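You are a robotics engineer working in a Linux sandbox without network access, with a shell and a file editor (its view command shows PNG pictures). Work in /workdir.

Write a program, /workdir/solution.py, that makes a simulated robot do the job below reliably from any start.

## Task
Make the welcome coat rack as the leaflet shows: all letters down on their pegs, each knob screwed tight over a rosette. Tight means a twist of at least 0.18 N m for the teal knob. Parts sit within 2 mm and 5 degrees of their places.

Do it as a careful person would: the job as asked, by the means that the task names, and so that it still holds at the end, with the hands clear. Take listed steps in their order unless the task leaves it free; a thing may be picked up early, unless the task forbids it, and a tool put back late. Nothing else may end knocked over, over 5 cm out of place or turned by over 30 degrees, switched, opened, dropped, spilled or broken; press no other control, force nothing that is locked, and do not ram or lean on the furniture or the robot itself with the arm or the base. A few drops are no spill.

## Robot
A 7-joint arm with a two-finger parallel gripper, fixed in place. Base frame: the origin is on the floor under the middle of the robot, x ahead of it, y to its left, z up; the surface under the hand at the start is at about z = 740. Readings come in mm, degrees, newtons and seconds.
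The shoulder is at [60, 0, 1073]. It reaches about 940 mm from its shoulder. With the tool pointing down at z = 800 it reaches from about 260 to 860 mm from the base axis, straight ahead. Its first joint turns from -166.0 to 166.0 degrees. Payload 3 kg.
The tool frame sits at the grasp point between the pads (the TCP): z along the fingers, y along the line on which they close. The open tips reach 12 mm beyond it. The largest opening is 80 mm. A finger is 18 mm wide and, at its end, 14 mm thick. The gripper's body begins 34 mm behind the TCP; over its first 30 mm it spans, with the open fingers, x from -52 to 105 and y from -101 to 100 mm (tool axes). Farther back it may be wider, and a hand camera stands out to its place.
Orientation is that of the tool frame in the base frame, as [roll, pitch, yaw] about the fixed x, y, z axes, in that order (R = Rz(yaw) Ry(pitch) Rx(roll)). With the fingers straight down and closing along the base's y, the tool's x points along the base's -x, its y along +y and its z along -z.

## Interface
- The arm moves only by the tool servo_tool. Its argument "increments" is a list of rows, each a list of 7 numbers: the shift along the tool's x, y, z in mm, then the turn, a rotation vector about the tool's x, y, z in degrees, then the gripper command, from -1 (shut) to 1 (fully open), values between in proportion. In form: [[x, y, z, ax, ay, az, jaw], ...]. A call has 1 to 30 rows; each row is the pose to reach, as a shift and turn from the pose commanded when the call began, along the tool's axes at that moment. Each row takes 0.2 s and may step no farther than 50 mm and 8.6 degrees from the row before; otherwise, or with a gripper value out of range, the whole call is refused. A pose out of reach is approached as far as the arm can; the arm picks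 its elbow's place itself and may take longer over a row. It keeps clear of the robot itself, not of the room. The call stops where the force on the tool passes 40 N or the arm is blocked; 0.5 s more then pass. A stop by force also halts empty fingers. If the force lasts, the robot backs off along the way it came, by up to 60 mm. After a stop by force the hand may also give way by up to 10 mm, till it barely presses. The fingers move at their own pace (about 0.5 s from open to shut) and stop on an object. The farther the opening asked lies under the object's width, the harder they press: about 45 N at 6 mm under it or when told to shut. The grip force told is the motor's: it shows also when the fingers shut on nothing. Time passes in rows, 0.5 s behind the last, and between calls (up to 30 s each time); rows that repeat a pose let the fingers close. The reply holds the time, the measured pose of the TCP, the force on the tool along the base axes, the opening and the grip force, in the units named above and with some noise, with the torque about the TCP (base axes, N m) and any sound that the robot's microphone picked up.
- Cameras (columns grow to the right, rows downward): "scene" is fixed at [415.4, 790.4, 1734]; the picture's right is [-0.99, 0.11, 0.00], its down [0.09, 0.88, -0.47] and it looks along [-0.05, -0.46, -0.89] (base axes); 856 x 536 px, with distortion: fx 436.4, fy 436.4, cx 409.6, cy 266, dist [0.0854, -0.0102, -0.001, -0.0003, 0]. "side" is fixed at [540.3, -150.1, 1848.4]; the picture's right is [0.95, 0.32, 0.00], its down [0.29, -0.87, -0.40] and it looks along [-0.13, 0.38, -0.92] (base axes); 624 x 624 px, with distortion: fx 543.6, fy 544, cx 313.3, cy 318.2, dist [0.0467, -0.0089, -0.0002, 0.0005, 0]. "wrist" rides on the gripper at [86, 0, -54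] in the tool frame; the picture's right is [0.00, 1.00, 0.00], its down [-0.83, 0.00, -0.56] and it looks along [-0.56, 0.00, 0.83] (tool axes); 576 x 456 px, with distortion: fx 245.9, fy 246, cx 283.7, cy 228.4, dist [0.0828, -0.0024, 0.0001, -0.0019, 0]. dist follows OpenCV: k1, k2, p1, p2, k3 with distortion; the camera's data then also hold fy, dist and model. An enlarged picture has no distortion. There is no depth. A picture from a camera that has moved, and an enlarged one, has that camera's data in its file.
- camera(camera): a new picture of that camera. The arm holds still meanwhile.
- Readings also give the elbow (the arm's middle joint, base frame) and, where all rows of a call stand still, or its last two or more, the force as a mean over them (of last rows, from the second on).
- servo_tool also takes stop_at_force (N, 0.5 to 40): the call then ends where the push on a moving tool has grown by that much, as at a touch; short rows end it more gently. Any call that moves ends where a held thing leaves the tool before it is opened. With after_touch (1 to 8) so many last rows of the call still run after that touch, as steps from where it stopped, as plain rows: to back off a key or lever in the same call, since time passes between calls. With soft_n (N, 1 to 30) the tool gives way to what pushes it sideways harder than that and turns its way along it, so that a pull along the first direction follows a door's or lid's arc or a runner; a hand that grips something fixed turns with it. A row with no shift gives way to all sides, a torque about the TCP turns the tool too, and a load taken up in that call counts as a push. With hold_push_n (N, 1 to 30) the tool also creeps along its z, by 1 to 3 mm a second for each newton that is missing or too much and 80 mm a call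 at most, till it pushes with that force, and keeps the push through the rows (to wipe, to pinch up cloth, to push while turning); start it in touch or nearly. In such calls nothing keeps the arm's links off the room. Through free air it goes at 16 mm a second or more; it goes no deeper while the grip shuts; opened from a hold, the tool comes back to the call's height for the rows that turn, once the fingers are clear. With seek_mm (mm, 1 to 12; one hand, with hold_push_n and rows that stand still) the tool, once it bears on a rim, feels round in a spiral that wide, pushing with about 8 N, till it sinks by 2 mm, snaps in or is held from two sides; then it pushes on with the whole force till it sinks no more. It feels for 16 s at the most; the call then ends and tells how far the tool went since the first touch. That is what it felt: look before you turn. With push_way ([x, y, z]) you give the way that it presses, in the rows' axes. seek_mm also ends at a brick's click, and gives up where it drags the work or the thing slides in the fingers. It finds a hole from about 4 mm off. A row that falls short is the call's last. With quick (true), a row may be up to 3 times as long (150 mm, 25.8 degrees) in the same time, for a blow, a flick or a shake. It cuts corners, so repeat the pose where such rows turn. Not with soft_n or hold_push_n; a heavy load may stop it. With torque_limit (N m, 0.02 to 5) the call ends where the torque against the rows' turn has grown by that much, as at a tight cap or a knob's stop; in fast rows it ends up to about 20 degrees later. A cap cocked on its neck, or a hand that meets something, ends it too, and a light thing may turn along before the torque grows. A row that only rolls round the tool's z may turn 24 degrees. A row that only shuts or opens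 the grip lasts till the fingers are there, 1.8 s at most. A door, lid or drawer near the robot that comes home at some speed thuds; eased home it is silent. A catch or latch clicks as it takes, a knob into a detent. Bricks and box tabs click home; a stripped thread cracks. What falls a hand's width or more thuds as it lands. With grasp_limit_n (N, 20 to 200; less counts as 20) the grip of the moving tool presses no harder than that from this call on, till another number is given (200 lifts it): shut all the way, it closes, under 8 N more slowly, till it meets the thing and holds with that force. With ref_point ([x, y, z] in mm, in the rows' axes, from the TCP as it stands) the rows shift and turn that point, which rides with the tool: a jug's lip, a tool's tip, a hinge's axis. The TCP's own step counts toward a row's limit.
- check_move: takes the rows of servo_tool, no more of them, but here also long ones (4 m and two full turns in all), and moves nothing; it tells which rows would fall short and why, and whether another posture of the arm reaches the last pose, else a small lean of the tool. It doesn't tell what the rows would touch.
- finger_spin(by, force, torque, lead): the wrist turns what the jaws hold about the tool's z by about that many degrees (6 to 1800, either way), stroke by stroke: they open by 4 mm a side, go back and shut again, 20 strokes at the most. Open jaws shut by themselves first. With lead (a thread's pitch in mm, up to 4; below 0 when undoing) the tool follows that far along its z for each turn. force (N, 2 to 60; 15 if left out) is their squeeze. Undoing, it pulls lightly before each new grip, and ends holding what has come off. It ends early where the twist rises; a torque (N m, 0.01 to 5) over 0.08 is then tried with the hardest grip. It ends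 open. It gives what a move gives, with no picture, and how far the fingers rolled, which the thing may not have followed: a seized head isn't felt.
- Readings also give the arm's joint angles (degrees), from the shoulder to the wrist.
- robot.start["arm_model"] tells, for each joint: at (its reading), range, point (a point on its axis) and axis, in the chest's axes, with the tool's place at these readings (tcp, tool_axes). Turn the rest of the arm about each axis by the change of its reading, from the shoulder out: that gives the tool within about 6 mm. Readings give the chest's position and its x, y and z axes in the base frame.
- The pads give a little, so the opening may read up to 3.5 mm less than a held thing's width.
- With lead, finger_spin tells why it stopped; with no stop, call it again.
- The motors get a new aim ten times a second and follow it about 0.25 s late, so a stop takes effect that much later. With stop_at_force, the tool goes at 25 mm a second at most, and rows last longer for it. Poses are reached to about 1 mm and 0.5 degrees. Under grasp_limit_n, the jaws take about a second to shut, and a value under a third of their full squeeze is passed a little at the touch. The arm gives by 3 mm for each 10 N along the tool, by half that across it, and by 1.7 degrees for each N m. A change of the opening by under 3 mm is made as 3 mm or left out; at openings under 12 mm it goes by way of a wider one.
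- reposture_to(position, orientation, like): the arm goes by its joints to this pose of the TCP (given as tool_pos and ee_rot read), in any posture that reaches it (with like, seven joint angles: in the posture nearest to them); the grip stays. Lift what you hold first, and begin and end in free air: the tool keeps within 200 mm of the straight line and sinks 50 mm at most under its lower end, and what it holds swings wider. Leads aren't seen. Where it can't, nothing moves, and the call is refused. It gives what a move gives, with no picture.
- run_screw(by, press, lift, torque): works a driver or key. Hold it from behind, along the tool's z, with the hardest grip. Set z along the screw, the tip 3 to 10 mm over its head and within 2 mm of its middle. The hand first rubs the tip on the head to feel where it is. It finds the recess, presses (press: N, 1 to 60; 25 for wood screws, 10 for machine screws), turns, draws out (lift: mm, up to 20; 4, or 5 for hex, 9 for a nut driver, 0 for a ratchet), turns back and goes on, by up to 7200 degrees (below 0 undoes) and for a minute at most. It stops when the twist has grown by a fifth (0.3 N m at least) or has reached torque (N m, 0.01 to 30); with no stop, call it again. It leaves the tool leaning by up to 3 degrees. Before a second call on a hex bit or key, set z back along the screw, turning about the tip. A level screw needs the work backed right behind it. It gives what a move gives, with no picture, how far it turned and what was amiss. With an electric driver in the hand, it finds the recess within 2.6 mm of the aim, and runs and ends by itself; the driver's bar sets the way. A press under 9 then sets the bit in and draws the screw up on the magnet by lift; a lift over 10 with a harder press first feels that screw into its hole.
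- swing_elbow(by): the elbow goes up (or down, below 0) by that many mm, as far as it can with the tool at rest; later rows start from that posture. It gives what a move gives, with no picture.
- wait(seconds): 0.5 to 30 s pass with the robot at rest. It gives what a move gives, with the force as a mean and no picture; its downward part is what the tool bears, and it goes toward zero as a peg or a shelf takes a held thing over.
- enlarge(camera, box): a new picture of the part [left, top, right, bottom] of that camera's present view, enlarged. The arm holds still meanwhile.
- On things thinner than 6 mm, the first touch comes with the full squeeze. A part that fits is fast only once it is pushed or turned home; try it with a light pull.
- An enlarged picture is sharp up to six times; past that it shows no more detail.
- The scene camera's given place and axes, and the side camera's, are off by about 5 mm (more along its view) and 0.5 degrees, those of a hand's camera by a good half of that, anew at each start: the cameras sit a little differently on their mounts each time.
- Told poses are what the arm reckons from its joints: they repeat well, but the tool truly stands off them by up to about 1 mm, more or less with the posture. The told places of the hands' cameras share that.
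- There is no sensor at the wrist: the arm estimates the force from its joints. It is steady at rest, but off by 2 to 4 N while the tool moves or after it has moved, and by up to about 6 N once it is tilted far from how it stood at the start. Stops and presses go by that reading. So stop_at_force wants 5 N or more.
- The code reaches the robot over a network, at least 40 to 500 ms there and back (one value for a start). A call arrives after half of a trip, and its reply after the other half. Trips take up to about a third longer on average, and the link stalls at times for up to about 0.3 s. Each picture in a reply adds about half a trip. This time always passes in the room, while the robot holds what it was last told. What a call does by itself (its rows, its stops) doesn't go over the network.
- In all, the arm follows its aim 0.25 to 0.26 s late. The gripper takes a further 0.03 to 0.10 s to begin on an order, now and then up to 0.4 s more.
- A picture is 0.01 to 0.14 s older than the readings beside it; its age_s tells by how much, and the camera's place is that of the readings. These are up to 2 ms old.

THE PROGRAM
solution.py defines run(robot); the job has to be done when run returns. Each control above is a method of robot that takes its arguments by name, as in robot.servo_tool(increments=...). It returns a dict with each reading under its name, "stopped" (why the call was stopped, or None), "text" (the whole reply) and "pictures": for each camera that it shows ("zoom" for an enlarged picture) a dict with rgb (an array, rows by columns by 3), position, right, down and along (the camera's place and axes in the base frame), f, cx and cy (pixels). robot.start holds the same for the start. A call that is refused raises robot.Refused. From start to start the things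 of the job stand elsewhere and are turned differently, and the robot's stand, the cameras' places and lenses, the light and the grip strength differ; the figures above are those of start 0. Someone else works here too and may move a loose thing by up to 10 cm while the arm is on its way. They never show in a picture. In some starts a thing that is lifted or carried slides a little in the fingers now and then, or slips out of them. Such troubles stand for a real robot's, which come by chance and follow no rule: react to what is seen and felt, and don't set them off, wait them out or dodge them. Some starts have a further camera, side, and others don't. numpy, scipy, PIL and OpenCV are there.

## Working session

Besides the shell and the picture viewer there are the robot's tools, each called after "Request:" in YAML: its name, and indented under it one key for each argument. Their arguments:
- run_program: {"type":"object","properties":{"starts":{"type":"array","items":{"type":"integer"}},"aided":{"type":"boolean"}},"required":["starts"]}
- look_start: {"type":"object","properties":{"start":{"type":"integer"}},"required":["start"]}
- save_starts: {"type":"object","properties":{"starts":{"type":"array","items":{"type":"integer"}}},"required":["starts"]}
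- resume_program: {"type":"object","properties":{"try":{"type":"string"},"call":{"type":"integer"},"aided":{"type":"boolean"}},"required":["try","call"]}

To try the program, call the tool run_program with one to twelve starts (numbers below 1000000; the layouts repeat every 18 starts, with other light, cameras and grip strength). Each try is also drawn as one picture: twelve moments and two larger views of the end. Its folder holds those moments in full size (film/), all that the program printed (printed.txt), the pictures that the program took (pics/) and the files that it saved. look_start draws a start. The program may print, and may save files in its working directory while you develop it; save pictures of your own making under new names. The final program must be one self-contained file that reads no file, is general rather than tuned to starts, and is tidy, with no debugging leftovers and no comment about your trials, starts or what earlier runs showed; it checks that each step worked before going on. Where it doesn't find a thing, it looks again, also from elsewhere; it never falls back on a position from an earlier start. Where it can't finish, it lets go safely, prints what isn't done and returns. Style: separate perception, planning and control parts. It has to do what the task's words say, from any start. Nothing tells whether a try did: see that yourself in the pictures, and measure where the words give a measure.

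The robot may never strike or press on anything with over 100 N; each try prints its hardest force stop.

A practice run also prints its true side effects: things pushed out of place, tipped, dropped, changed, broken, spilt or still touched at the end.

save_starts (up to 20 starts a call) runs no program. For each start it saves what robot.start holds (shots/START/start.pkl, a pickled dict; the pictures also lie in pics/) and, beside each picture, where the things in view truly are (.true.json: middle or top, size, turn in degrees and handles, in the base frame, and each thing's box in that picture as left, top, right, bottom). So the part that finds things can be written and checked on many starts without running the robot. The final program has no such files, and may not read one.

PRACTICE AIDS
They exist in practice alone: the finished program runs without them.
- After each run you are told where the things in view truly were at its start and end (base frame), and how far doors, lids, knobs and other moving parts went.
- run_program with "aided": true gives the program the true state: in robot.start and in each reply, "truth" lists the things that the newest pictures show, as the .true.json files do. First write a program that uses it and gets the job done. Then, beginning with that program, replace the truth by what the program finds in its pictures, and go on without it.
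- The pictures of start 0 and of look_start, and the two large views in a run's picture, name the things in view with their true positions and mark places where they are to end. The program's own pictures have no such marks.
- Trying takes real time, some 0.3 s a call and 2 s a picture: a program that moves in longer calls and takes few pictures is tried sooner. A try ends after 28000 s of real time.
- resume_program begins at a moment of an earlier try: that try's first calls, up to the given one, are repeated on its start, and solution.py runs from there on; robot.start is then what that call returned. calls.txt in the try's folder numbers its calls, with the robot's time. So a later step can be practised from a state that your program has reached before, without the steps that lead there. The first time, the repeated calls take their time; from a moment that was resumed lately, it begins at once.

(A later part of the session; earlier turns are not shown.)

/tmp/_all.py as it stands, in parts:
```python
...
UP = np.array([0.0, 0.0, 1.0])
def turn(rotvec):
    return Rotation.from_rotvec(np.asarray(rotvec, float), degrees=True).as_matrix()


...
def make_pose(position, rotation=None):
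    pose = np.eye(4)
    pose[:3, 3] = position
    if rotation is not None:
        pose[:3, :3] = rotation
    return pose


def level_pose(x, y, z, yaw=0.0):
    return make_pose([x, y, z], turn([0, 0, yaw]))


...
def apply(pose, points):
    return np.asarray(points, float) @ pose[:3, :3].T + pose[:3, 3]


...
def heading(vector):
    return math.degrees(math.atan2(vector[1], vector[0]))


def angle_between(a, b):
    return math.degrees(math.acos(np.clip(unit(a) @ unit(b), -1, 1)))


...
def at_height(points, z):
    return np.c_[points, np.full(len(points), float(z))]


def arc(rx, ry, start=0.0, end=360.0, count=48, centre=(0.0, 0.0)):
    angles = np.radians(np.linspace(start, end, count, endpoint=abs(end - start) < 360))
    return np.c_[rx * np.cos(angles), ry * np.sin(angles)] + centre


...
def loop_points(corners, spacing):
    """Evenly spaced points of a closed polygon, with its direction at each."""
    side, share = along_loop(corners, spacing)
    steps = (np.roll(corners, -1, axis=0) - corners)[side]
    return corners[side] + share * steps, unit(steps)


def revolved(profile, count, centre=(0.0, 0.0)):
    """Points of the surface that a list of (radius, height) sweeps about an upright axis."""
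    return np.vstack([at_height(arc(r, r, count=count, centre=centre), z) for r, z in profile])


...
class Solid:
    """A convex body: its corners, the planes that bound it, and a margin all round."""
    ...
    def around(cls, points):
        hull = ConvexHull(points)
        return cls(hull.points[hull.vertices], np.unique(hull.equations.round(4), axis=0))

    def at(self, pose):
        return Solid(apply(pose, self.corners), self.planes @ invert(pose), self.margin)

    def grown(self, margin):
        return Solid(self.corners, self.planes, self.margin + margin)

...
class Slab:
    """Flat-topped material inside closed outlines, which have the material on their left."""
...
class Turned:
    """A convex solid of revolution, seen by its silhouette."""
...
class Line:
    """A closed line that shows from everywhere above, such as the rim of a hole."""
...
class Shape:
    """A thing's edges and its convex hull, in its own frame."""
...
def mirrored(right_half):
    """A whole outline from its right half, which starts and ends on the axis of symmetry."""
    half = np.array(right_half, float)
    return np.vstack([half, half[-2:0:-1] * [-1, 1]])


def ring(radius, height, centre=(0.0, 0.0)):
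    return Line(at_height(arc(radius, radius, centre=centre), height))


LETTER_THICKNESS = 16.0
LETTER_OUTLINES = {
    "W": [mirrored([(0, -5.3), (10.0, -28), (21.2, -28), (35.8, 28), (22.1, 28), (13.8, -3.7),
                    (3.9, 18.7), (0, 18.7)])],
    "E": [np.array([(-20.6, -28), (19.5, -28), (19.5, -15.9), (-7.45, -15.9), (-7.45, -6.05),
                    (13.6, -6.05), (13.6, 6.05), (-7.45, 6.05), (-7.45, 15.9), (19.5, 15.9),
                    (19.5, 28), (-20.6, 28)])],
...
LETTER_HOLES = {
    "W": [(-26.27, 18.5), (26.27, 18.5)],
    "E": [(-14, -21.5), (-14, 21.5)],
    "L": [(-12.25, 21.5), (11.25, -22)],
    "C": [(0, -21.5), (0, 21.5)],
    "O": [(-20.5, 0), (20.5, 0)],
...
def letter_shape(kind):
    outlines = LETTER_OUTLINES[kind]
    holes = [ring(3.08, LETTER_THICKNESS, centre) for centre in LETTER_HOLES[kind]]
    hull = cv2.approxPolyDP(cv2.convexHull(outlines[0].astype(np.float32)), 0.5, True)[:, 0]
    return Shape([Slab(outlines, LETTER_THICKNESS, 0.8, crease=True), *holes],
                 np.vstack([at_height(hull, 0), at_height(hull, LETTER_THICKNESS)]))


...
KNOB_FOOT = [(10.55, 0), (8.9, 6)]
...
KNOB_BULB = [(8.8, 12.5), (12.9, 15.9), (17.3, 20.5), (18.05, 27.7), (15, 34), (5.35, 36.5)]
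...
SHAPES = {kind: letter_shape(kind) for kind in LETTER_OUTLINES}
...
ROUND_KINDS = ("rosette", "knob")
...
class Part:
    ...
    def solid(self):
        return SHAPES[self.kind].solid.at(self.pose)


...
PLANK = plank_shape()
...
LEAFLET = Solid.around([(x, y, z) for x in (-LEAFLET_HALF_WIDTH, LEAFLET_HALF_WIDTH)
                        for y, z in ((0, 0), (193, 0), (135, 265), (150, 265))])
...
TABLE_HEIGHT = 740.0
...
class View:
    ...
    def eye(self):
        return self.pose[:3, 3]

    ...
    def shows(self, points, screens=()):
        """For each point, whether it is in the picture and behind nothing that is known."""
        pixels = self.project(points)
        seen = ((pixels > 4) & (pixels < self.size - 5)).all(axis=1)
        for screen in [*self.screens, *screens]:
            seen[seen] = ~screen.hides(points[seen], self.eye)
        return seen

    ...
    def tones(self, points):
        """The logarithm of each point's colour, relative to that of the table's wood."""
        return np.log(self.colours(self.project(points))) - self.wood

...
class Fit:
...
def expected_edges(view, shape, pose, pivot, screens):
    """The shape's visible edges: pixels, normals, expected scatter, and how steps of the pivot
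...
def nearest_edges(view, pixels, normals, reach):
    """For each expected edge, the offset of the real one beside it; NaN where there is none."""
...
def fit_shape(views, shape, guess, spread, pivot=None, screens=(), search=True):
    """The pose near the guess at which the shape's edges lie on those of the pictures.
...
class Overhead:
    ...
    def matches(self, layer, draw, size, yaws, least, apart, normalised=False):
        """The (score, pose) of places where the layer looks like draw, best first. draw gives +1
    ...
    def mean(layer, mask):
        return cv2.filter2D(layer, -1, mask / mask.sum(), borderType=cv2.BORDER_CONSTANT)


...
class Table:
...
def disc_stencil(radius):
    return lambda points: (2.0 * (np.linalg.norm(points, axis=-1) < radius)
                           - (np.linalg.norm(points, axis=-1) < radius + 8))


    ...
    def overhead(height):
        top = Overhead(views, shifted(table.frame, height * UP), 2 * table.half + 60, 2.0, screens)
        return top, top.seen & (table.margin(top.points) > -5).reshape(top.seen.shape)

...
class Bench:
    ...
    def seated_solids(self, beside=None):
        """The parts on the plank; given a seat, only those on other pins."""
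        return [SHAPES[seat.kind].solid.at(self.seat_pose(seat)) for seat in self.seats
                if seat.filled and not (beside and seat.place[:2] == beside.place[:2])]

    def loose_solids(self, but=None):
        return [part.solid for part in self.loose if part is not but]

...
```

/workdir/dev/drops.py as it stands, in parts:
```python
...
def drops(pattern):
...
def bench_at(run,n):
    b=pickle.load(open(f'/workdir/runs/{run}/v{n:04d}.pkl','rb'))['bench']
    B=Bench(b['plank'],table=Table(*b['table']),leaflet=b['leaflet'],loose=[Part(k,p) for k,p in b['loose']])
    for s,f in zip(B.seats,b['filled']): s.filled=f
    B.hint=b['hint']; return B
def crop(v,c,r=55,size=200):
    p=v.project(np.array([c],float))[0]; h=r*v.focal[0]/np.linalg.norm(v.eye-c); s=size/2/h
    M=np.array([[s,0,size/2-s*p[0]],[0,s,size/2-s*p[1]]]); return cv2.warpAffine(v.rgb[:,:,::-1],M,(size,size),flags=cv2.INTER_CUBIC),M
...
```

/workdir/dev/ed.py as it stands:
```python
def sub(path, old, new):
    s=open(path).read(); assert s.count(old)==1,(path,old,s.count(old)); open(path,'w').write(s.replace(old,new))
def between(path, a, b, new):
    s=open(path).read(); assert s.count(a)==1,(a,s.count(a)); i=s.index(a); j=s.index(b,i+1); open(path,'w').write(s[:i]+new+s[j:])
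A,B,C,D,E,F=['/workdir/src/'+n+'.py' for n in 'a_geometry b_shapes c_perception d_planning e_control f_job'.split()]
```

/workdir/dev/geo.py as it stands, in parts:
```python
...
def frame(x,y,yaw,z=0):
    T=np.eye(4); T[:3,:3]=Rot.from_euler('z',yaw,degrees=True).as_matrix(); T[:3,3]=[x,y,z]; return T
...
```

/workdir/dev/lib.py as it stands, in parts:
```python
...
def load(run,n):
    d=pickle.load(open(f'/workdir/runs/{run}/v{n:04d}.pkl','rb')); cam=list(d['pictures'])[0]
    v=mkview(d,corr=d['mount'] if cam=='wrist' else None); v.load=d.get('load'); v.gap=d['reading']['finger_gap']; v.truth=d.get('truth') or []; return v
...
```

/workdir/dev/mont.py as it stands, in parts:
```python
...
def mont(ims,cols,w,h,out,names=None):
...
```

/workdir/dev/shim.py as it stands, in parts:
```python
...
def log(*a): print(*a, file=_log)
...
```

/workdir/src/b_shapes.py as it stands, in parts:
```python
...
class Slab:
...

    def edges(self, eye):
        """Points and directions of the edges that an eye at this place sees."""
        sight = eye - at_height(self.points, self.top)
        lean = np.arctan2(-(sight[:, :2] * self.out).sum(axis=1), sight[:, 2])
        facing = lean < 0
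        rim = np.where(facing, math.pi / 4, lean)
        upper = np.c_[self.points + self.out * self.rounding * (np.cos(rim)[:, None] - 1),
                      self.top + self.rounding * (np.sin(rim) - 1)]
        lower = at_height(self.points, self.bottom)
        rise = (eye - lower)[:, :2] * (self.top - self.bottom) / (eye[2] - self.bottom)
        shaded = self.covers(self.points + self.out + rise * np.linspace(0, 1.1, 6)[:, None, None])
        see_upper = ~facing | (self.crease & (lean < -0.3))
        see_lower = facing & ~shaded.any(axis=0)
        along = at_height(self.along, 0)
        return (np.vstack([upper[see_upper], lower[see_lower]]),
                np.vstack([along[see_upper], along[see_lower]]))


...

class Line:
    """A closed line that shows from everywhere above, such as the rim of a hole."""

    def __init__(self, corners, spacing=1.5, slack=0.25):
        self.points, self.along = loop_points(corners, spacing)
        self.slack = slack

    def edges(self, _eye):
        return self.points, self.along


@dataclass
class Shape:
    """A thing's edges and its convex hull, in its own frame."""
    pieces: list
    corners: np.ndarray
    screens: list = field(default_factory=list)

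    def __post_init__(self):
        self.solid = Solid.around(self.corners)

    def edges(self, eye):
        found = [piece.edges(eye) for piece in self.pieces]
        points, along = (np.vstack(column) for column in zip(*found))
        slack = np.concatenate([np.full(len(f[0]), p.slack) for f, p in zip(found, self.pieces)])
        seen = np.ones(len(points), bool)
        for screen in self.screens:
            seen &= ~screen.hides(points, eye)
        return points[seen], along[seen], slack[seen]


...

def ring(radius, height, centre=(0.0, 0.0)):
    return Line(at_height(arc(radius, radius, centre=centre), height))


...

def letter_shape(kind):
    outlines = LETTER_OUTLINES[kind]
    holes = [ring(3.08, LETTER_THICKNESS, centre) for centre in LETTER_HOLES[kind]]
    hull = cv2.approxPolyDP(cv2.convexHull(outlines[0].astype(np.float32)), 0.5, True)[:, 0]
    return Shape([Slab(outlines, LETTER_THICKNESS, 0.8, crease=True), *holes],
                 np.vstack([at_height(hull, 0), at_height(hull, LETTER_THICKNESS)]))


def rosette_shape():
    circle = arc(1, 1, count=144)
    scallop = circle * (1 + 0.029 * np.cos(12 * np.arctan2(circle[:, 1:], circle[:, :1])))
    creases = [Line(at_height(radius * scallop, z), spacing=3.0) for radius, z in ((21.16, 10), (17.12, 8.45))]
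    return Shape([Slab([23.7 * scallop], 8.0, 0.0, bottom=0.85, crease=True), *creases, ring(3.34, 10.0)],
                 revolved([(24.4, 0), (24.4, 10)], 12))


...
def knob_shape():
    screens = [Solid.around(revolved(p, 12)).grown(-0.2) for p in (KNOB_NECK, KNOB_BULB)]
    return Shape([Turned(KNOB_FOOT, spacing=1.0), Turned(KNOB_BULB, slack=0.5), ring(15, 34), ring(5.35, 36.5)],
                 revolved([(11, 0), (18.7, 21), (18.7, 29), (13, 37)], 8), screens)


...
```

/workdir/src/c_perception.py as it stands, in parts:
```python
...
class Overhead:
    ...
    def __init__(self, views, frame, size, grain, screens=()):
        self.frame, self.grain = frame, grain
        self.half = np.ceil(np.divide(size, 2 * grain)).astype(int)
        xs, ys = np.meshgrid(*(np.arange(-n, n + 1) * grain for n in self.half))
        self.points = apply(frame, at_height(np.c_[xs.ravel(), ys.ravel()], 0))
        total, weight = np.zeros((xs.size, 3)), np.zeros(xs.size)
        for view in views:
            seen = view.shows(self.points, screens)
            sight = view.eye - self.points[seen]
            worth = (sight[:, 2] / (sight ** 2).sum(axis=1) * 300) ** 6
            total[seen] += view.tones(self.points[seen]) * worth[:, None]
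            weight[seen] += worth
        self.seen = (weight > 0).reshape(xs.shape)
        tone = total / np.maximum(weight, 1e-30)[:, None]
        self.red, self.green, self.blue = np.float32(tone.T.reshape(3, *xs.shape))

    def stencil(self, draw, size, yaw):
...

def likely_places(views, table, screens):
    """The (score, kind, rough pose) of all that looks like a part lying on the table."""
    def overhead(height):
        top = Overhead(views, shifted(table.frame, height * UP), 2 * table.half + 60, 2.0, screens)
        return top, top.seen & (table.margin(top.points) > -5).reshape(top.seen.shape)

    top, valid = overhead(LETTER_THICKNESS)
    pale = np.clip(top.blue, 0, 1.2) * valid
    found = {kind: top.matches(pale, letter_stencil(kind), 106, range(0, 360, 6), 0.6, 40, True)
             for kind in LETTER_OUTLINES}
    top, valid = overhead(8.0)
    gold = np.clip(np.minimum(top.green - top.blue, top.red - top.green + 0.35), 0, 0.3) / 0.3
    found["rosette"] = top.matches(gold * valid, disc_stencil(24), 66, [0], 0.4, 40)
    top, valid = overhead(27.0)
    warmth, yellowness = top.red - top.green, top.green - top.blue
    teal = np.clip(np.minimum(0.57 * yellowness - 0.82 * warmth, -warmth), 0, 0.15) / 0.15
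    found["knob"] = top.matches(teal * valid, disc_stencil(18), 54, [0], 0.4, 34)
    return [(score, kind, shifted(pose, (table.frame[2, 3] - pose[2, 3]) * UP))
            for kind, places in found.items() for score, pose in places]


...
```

View /tmp/m.png

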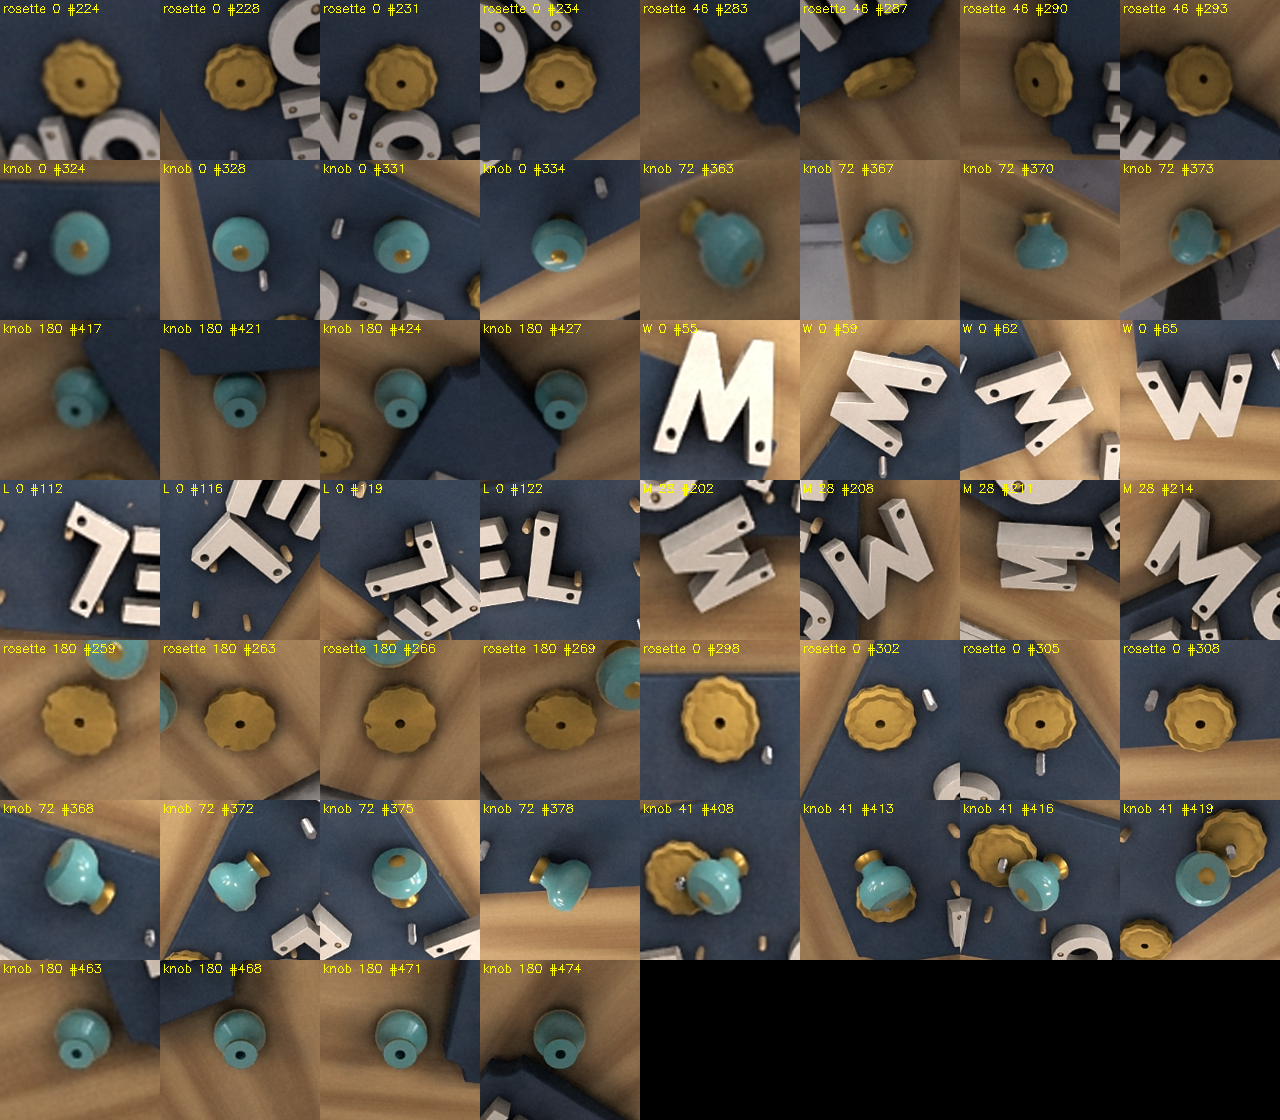

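```bash
cd /workdir/dev && cat > t_col.py <<'E'
from drops import *
ims=[]
for d in drops(sys.argv[1])[int(sys.argv[2]):int(sys.argv[3])]:
    c=np.array(d['truth']['centre'])
    for n in d['near'][1:2]:
        v=load(d['run'],n); im,M=crop(v,c,r=75,size=160); t=np.log(v.light)-v.wood; r,g,b=t[...,0],t[...,1],t[...,2]
        pale=np.clip(np.minimum(b-r-0.15,0.85-(b-r)),0,.15)/.15
        gold=np.clip(np.minimum(g-b,r-g+.35),0,.3)/.3
        teal=np.clip(np.minimum(.57*(g-b)-.82*(r-g),g-r),0,.15)/.15
        ims+=[im]+[cv2.cvtColor(np.uint8(255*cv2.warpAffine(np.float32(x),M,(160,160))),cv2.COLOR_GRAY2BGR) for x in (pale,gold,teal)]
mont(ims,8,160,160,'/tmp/m.png')
E
python3 t_col.py '019*' 0 13
```

```text
(no output)
```

View /tmp/m.png

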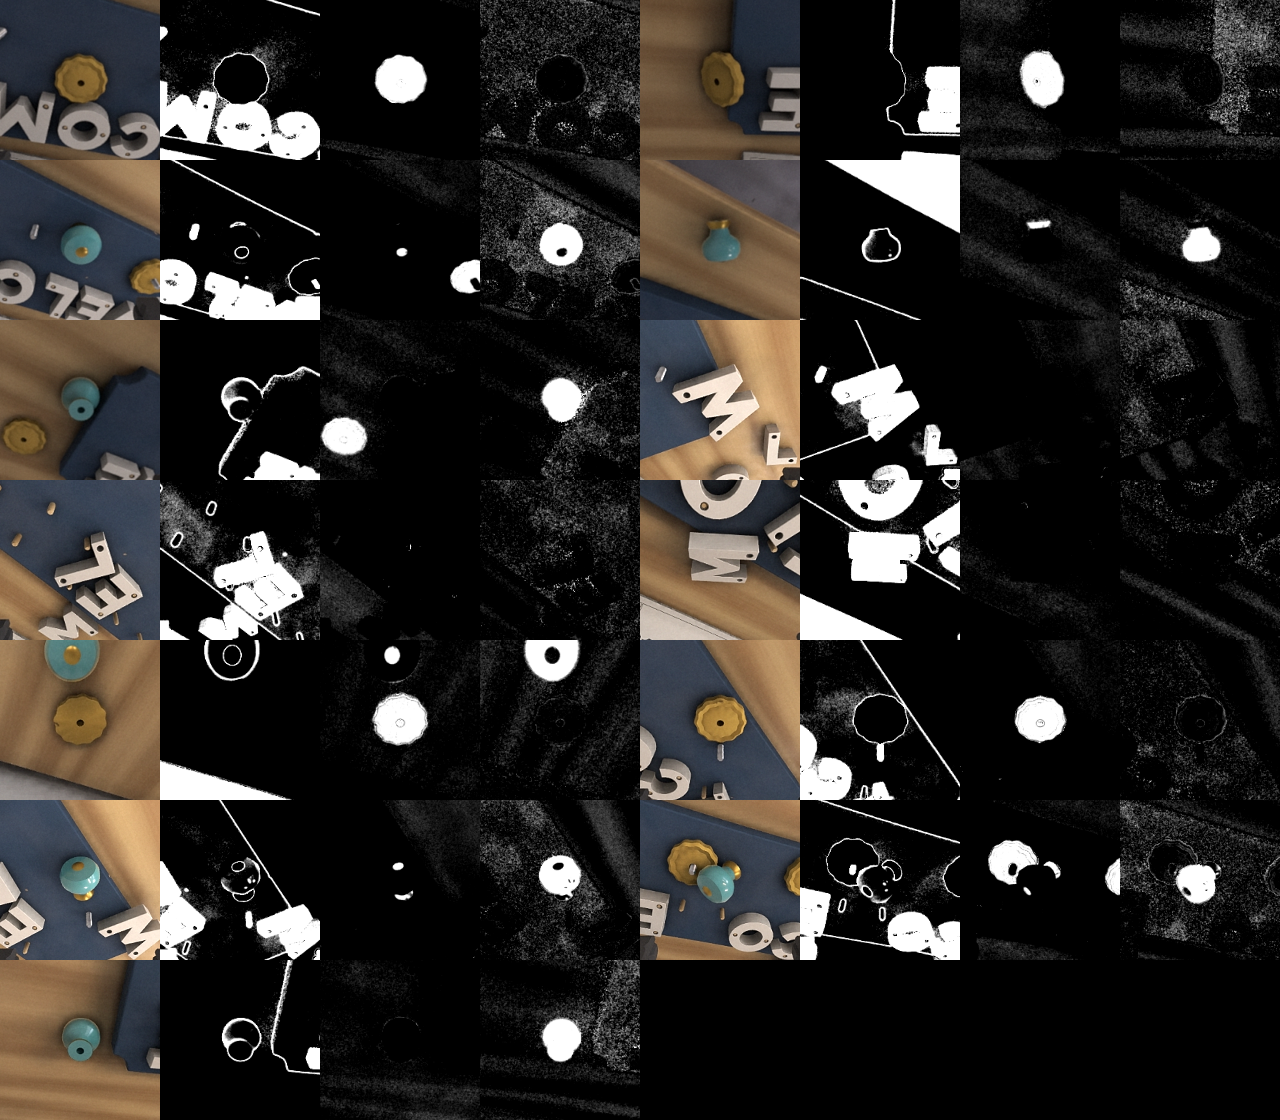

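```bash
cd /workdir/dev && python3 - <<'E'
from ed import *
sub(B,'''        """Points and directions of the edges that an eye at this place sees."""
        sight =''','''        """Points and directions of the edges that an eye at this place sees."""
        if 2 * eye[2] < self.bottom + self.top:
            points, along = self.edges(self.mirrored(eye))
            return self.mirrored(points), along
        sight =''')
sub(B,'''    def edges(self, eye):
        """Points and directions of the edges that an eye at this place sees."""''','''    def mirrored(self, points):
        return points * [1, 1, -1] + (self.bottom + self.top) * UP

    def edges(self, eye):
        """Points and directions of the edges that an eye at this place sees."""''')
between(B,'class Line:','@dataclass\nclass Shape','''class Line:
    """A closed level line, such as the rim of a hole, that shows from above (side 1) or below (-1)."""

    def __init__(self, corners, side=1, spacing=1.5, slack=0.25):
        self.points, self.along = loop_points(corners, spacing)
        self.side, self.slack = side, slack

    def edges(self, eye):
        seen = self.side * (eye[2] - self.points[:, 2]) > 0
        return self.points[seen], self.along[seen]


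''')
sub(B,'''    """A thing's edges and its convex hull, in its own frame."""
    pieces: list
    corners: np.ndarray
    screens''','''    """A thing's edges, its convex hull and points spread through its bulk, in its own frame."""
    pieces: list
    corners: np.ndarray
    bulk: np.ndarray = None
    screens''')
sub(B,'''        self.solid = Solid.around(self.corners)
''','''        self.solid = Solid.around(self.corners)
        self.middle = make_pose(self.corners[:, 2].max() / 2 * UP)
''')
sub(B,'''def ring(radius, height, centre=(0.0, 0.0)):
    return Line(at_height(arc(radius, radius, centre=centre), height))''','''def ring(radius, height, centre=(0.0, 0.0)):
    return Line(at_height(arc(radius, radius, centre=centre), height), 1 if height else -1)''')
between(B,'def letter_shape','def rosette_shape','''def letter_shape(kind):
    outlines, faces = LETTER_OUTLINES[kind], (0.0, LETTER_THICKNESS)
    slab = Slab(outlines, LETTER_THICKNESS, 0.8, crease=True)
    holes = [ring(3.08, z, centre) for centre in LETTER_HOLES[kind] for z in faces]
    hull = cv2.approxPolyDP(cv2.convexHull(outlines[0].astype(np.float32)), 0.5, True)[:, 0]
    inside = slab.points - 2 * slab.out
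    return Shape([slab, *holes], np.vstack([at_height(hull, z) for z in faces]),
                 np.vstack([at_height(inside[::4], 14), at_height(inside[2::4], 2)]))


''')
sub(B,'''*creases, ring(3.34, 10.0)],
                 revolved([(24.4, 0), (24.4, 10)], 12))''','''*creases, *holes],
                 revolved([(24.4, 0), (24.4, 10)], 12), revolved([(10, 5), (21, 2), (21, 7)], 16))''')
sub(B,'''    return Shape([Slab([23.7''','''    holes = [ring(3.34, z) for z in (0.0, 10.0)]
    return Shape([Slab([23.7''')
sub(B,'''    return Shape([Turned(KNOB_FOOT, spacing=1.0), Turned(KNOB_BULB, slack=0.5), ring(15, 34), ring(5.35, 36.5)],
                 revolved([(11, 0), (18.7, 21), (18.7, 29), (13, 37)], 8), screens)''','''    rings = [ring(3.3, 0), ring(15, 34), ring(5.35, 36.5)]
    return Shape([Turned(KNOB_FOOT, spacing=1.0), Turned(KNOB_BULB, slack=0.5), *rings],
                 revolved([(11, 0), (18.7, 21), (18.7, 29), (13, 37)], 8),
                 revolved([(7, 12), (15, 21), (16, 27), (12, 33)], 12), screens)''')

sub(C,'''        self.red, self.green, self.blue = np.float32(tone.T.reshape(3, *xs.shape))
''','''        self.tones = np.float32(tone.reshape(*xs.shape, 3))
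        self.red, self.blue = self.tones[..., 0], self.tones[..., 2]
''')
between(C,'''    gold = np.clip''','''    return [(score, kind, shifted''','''    found["rosette"] = top.matches(likeness("rosette", top.tones) * valid, disc_stencil(24), 66, [0], 0.4, 40)
    top, valid = overhead(27.0)
    found["knob"] = top.matches(likeness("knob", top.tones) * valid, disc_stencil(18), 54, [0], 0.4, 34)
''')
sub(C,'''def likely_places(''','''def likeness(kind, tones):
    """How much each tone looks like a part of this kind, from 0 to 1."""
    red, green, blue = np.moveaxis(tones, -1, 0)
    warmth, yellowness = red - green, green - blue
    gold = np.minimum(yellowness, warmth + 0.35) / 0.3
    teal = np.minimum(0.57 * yellowness - 0.82 * warmth, -warmth) / 0.15
    pale = np.minimum((0.35 - np.abs(blue - red - 0.5)) / 0.15, (blue + 0.5) / 0.5)
    return np.clip({"rosette": gold, "knob": teal}.get(kind, pale), 0, 1)


def likely_places(''')
open(C,'a').write('''

# ---- finding a part that lies anyhow, as after a fall

def attitudes(kind):
    """Rotations that cover the ways in which a part can come to lie."""
    rotations = [np.eye(3), turn([180, 0, 0])]
    for tilt in range(30, 180, 30):
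        count = round(12 * math.sin(math.radians(tilt)))
        rotations += [turn([*axis, 0]) for axis in arc(tilt, tilt, count=count)]
    yaws = (0,) if kind in ROUND_KINDS else range(0, 360, 15)
    return [rotation @ turn([0, 0, yaw]) for rotation in rotations for yaw in yaws]


class Volume:
    """The space over a level patch, in cells that tell how much they look like a kind of part in
    every view that shows them."""

    def __init__(self, views, kind, frame, size, grain, screens):
        self.kind, self.frame, self.grain = kind, frame, grain
        axes = [np.arange(-side / 2, side / 2, grain) for side in size] + [np.arange(1, 70, grain)]
        self.places = np.stack(np.meshgrid(*axes, indexing="ij"), axis=-1)
        points = apply(frame, self.places.reshape(-1, 3))
        value, witnesses = np.ones(len(points)), np.zeros(len(points))
        for view in views:
            seen = value > 0.3
            seen[seen] = view.shows(points[seen], screens)
            value[seen] = np.minimum(value[seen], likeness(kind, view.tones(points[seen])))
            witnesses += seen
        self.cells = (value * (value > 0.3) * (witnesses > 1)).reshape(self.places.shape[:3])

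    def rule_out(self, pose):
        self.cells[np.linalg.norm(apply(self.frame, self.places)[..., :2] - pose[:2, 3], axis=-1) < 45] = 0

    def placements(self):
        """For each attitude, the pose in which the part's bulk lies most on its colour; best first."""
        shape, border = SHAPES[self.kind], math.ceil(90 / self.grain)
        padded, anchors = np.pad(self.cells, border), np.argwhere(self.cells > 0.5)
        anchors = np.random.default_rng(0).permutation(anchors)[:6000]
        strides = np.array(padded.strides) // padded.itemsize
        found = []
        for rotation in attitudes(self.kind) if len(anchors) else []:
            bulk = shape.bulk @ rotation.T
            offsets = np.round((bulk - bulk[0]) / self.grain).astype(int)
            scores = padded.ravel()[((anchors + border) @ strides)[:, None] + offsets @ strides].mean(axis=1)
            place = self.places[tuple(anchors[scores.argmax()])] - bulk[0]
            found.append((scores.max(), self.frame @ make_pose(place, rotation)))
        return [pose for score, pose in sorted(found, key=lambda entry: -entry[0]) if score > 0.3]


def fit_stray(views, kind, point, screens):
    """The fit of a part that lies in any attitude near a point, from close views of several sides."""
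    shape = SHAPES[kind]
    volume = Volume(views, kind, level_pose(*point[:2], TABLE_HEIGHT), (170, 170), 2.5, screens)
    fits = [Fit(pose) for pose in volume.placements()]
    for count, shift, angle in ((48, 2.5, 9.0), (12, 1.5, 5.0), (4, 0.7, 2.5)):
        spread = np.repeat([shift, angle], 3)
        fits = sorted((fit_shape(views, shape, fit.pose, spread, fit.pose @ shape.middle, screens)
                       for fit in fits[:count]), key=lambda fit: -fit.support)
    return fits[0] if fits else Fit(np.eye(4))
''')
E
cat > t_stray.py <<'E'
from drops import *
def screens_of(b): return [LEAFLET.at(b.leaflet).grown(4), PLANK.solid.at(b.plank), *b.seated_solids(), *b.loose_solids()]
def draw(v,shape,pose,screens,c):
    im,M=crop(v,c,size=200); px,n,sc,m=expected_edges(v,shape,pose,pose,screens)
    if len(px):
        off=nearest_edges(v,px,n,1.5+2.5*sc)
        for p,o,s in zip(px,off,sc):
            q=M@[*p,1]; cv2.circle(im,(int(q[0]*16),int(q[1]*16)),10,(0,255,0) if abs(o)<s else (0,0,255),-1,cv2.LINE_AA,4)
    return im
if __name__=='__main__':
  ims=[]; D=drops(sys.argv[1]); sel=[int(a) for a in sys.argv[2:]] or range(len(D))
  for i in sel:
    d=D[i]; c=np.array(d['truth']['centre']); b=bench_at(d['run'],d['near'][0]); sc=screens_of(b); k=d['kind']
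    far=[load(d['run'],n) for n in d['far'][:6]]; near=[load(d['run'],n) for n in d['near']]
    t0=time.time(); V=Volume(far,k,b.table.frame,2*b.table.half,5.0,sc); errs=[]
    for _ in range(3):
        P=V.placements()
        if not P: break
        m=P[0]@SHAPES[k].middle; errs.append(int(np.linalg.norm(m[:2,3]-c[:2]))); V.rule_out(m)
    t1=time.time(); f=fit_stray(near,k,c+[8,-8,0],sc); t2=time.time()
    print(i,d['run'],k,'far',errs,'%.0fs'%(t1-t0),'| sup %.2f/%d'%(f.support,f.edge_count),'err',(f.pose@SHAPES[k].middle)[:3,3]-c,'tilt %.1f'%angle_between(f.pose[:3,2],UP),d['truth']['tilt'],'yaw %.0f'%heading(f.pose[:3,0]),d['truth']['yaw'],'%.0fs'%(t2-t1),flush=True)
    ims+=[draw(v,SHAPES[k],f.pose,sc,c) for v in (near+near)[:3]]
  mont(ims,6,200,200,'/tmp/m.png')
E
python3 t_stray.py '019*'
```

```text
0 019_start3 rosette far [380, 3, 214] 1s | sup 0.77/314 err [-0.43  0.52 -0.94] tilt 179.2 0 yaw 6 36.0 4s
1 019_start3 rosette far [4, 171, 388] 1s | sup 0.70/600 err [0.02 0.18 0.06] tilt 46.6 46 yaw 12 -123.0 4s
2 019_start3 knob far [6, 262, 410] 1s | sup 0.87/423 err [0.33 0.65 0.34] tilt 0.3 0 yaw 9 133.0 4s
3 019_start3 knob far [227, 2, 376] 1s | sup 0.73/461 err [ 0.38  0.92 -0.12] tilt 71.8 72 yaw -13 164.0 4s
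4 019_start3 knob far [7, 296, 168] 1s | sup 0.72/367 err [-0.34 -0.08  0.19] tilt 179.0 180 yaw 11 73.0 4s
5 019_start4 W far [778, 314, 267] 5s | sup 0.93/581 err [-0.18  0.66  0.2 ] tilt 179.8 0 yaw 144 -35.0 7s
6 019_start4 L far [606, 419, 195] 4s | sup 0.95/378 err [-0.21 -0.07  0.24] tilt 0.4 0 yaw -67 -67.0 5s
7 019_start4 M far [558, 173, 92] 5s | sup 0.90/694 err [-0.43  0.21  0.52] tilt 27.8 28 yaw -106 -106.0 7s
8 019_start4 rosette far [2, 250, 164] 1s | sup 0.67/331 err [-0.24 -0.32  0.37] tilt 178.6 180 yaw -120 -119.0 4s
9 019_start4 rosette far [370, 6, 400] 1s | sup 0.73/572 err [-0.11 -0.13  0.15] tilt 0.2 0 yaw 11 -169.0 4s
10 019_start4 knob far [1, 436, 463] 1s | sup 0.84/352 err [-0.41 -0.26 -0.21] tilt 71.7 72 yaw 9 -103.0 4s
11 019_start4 knob far [213, 4, 284] 1s | sup 0.87/494 err [-0.06 -0.53  0.04] tilt 41.2 41 yaw 4 166.0 4s
12 019_start4 knob far [380, 6, 179] 1s | sup 0.83/376 err [-0.41  0.37  0.01] tilt 179.7 180 yaw 0 -122.0 4s
```

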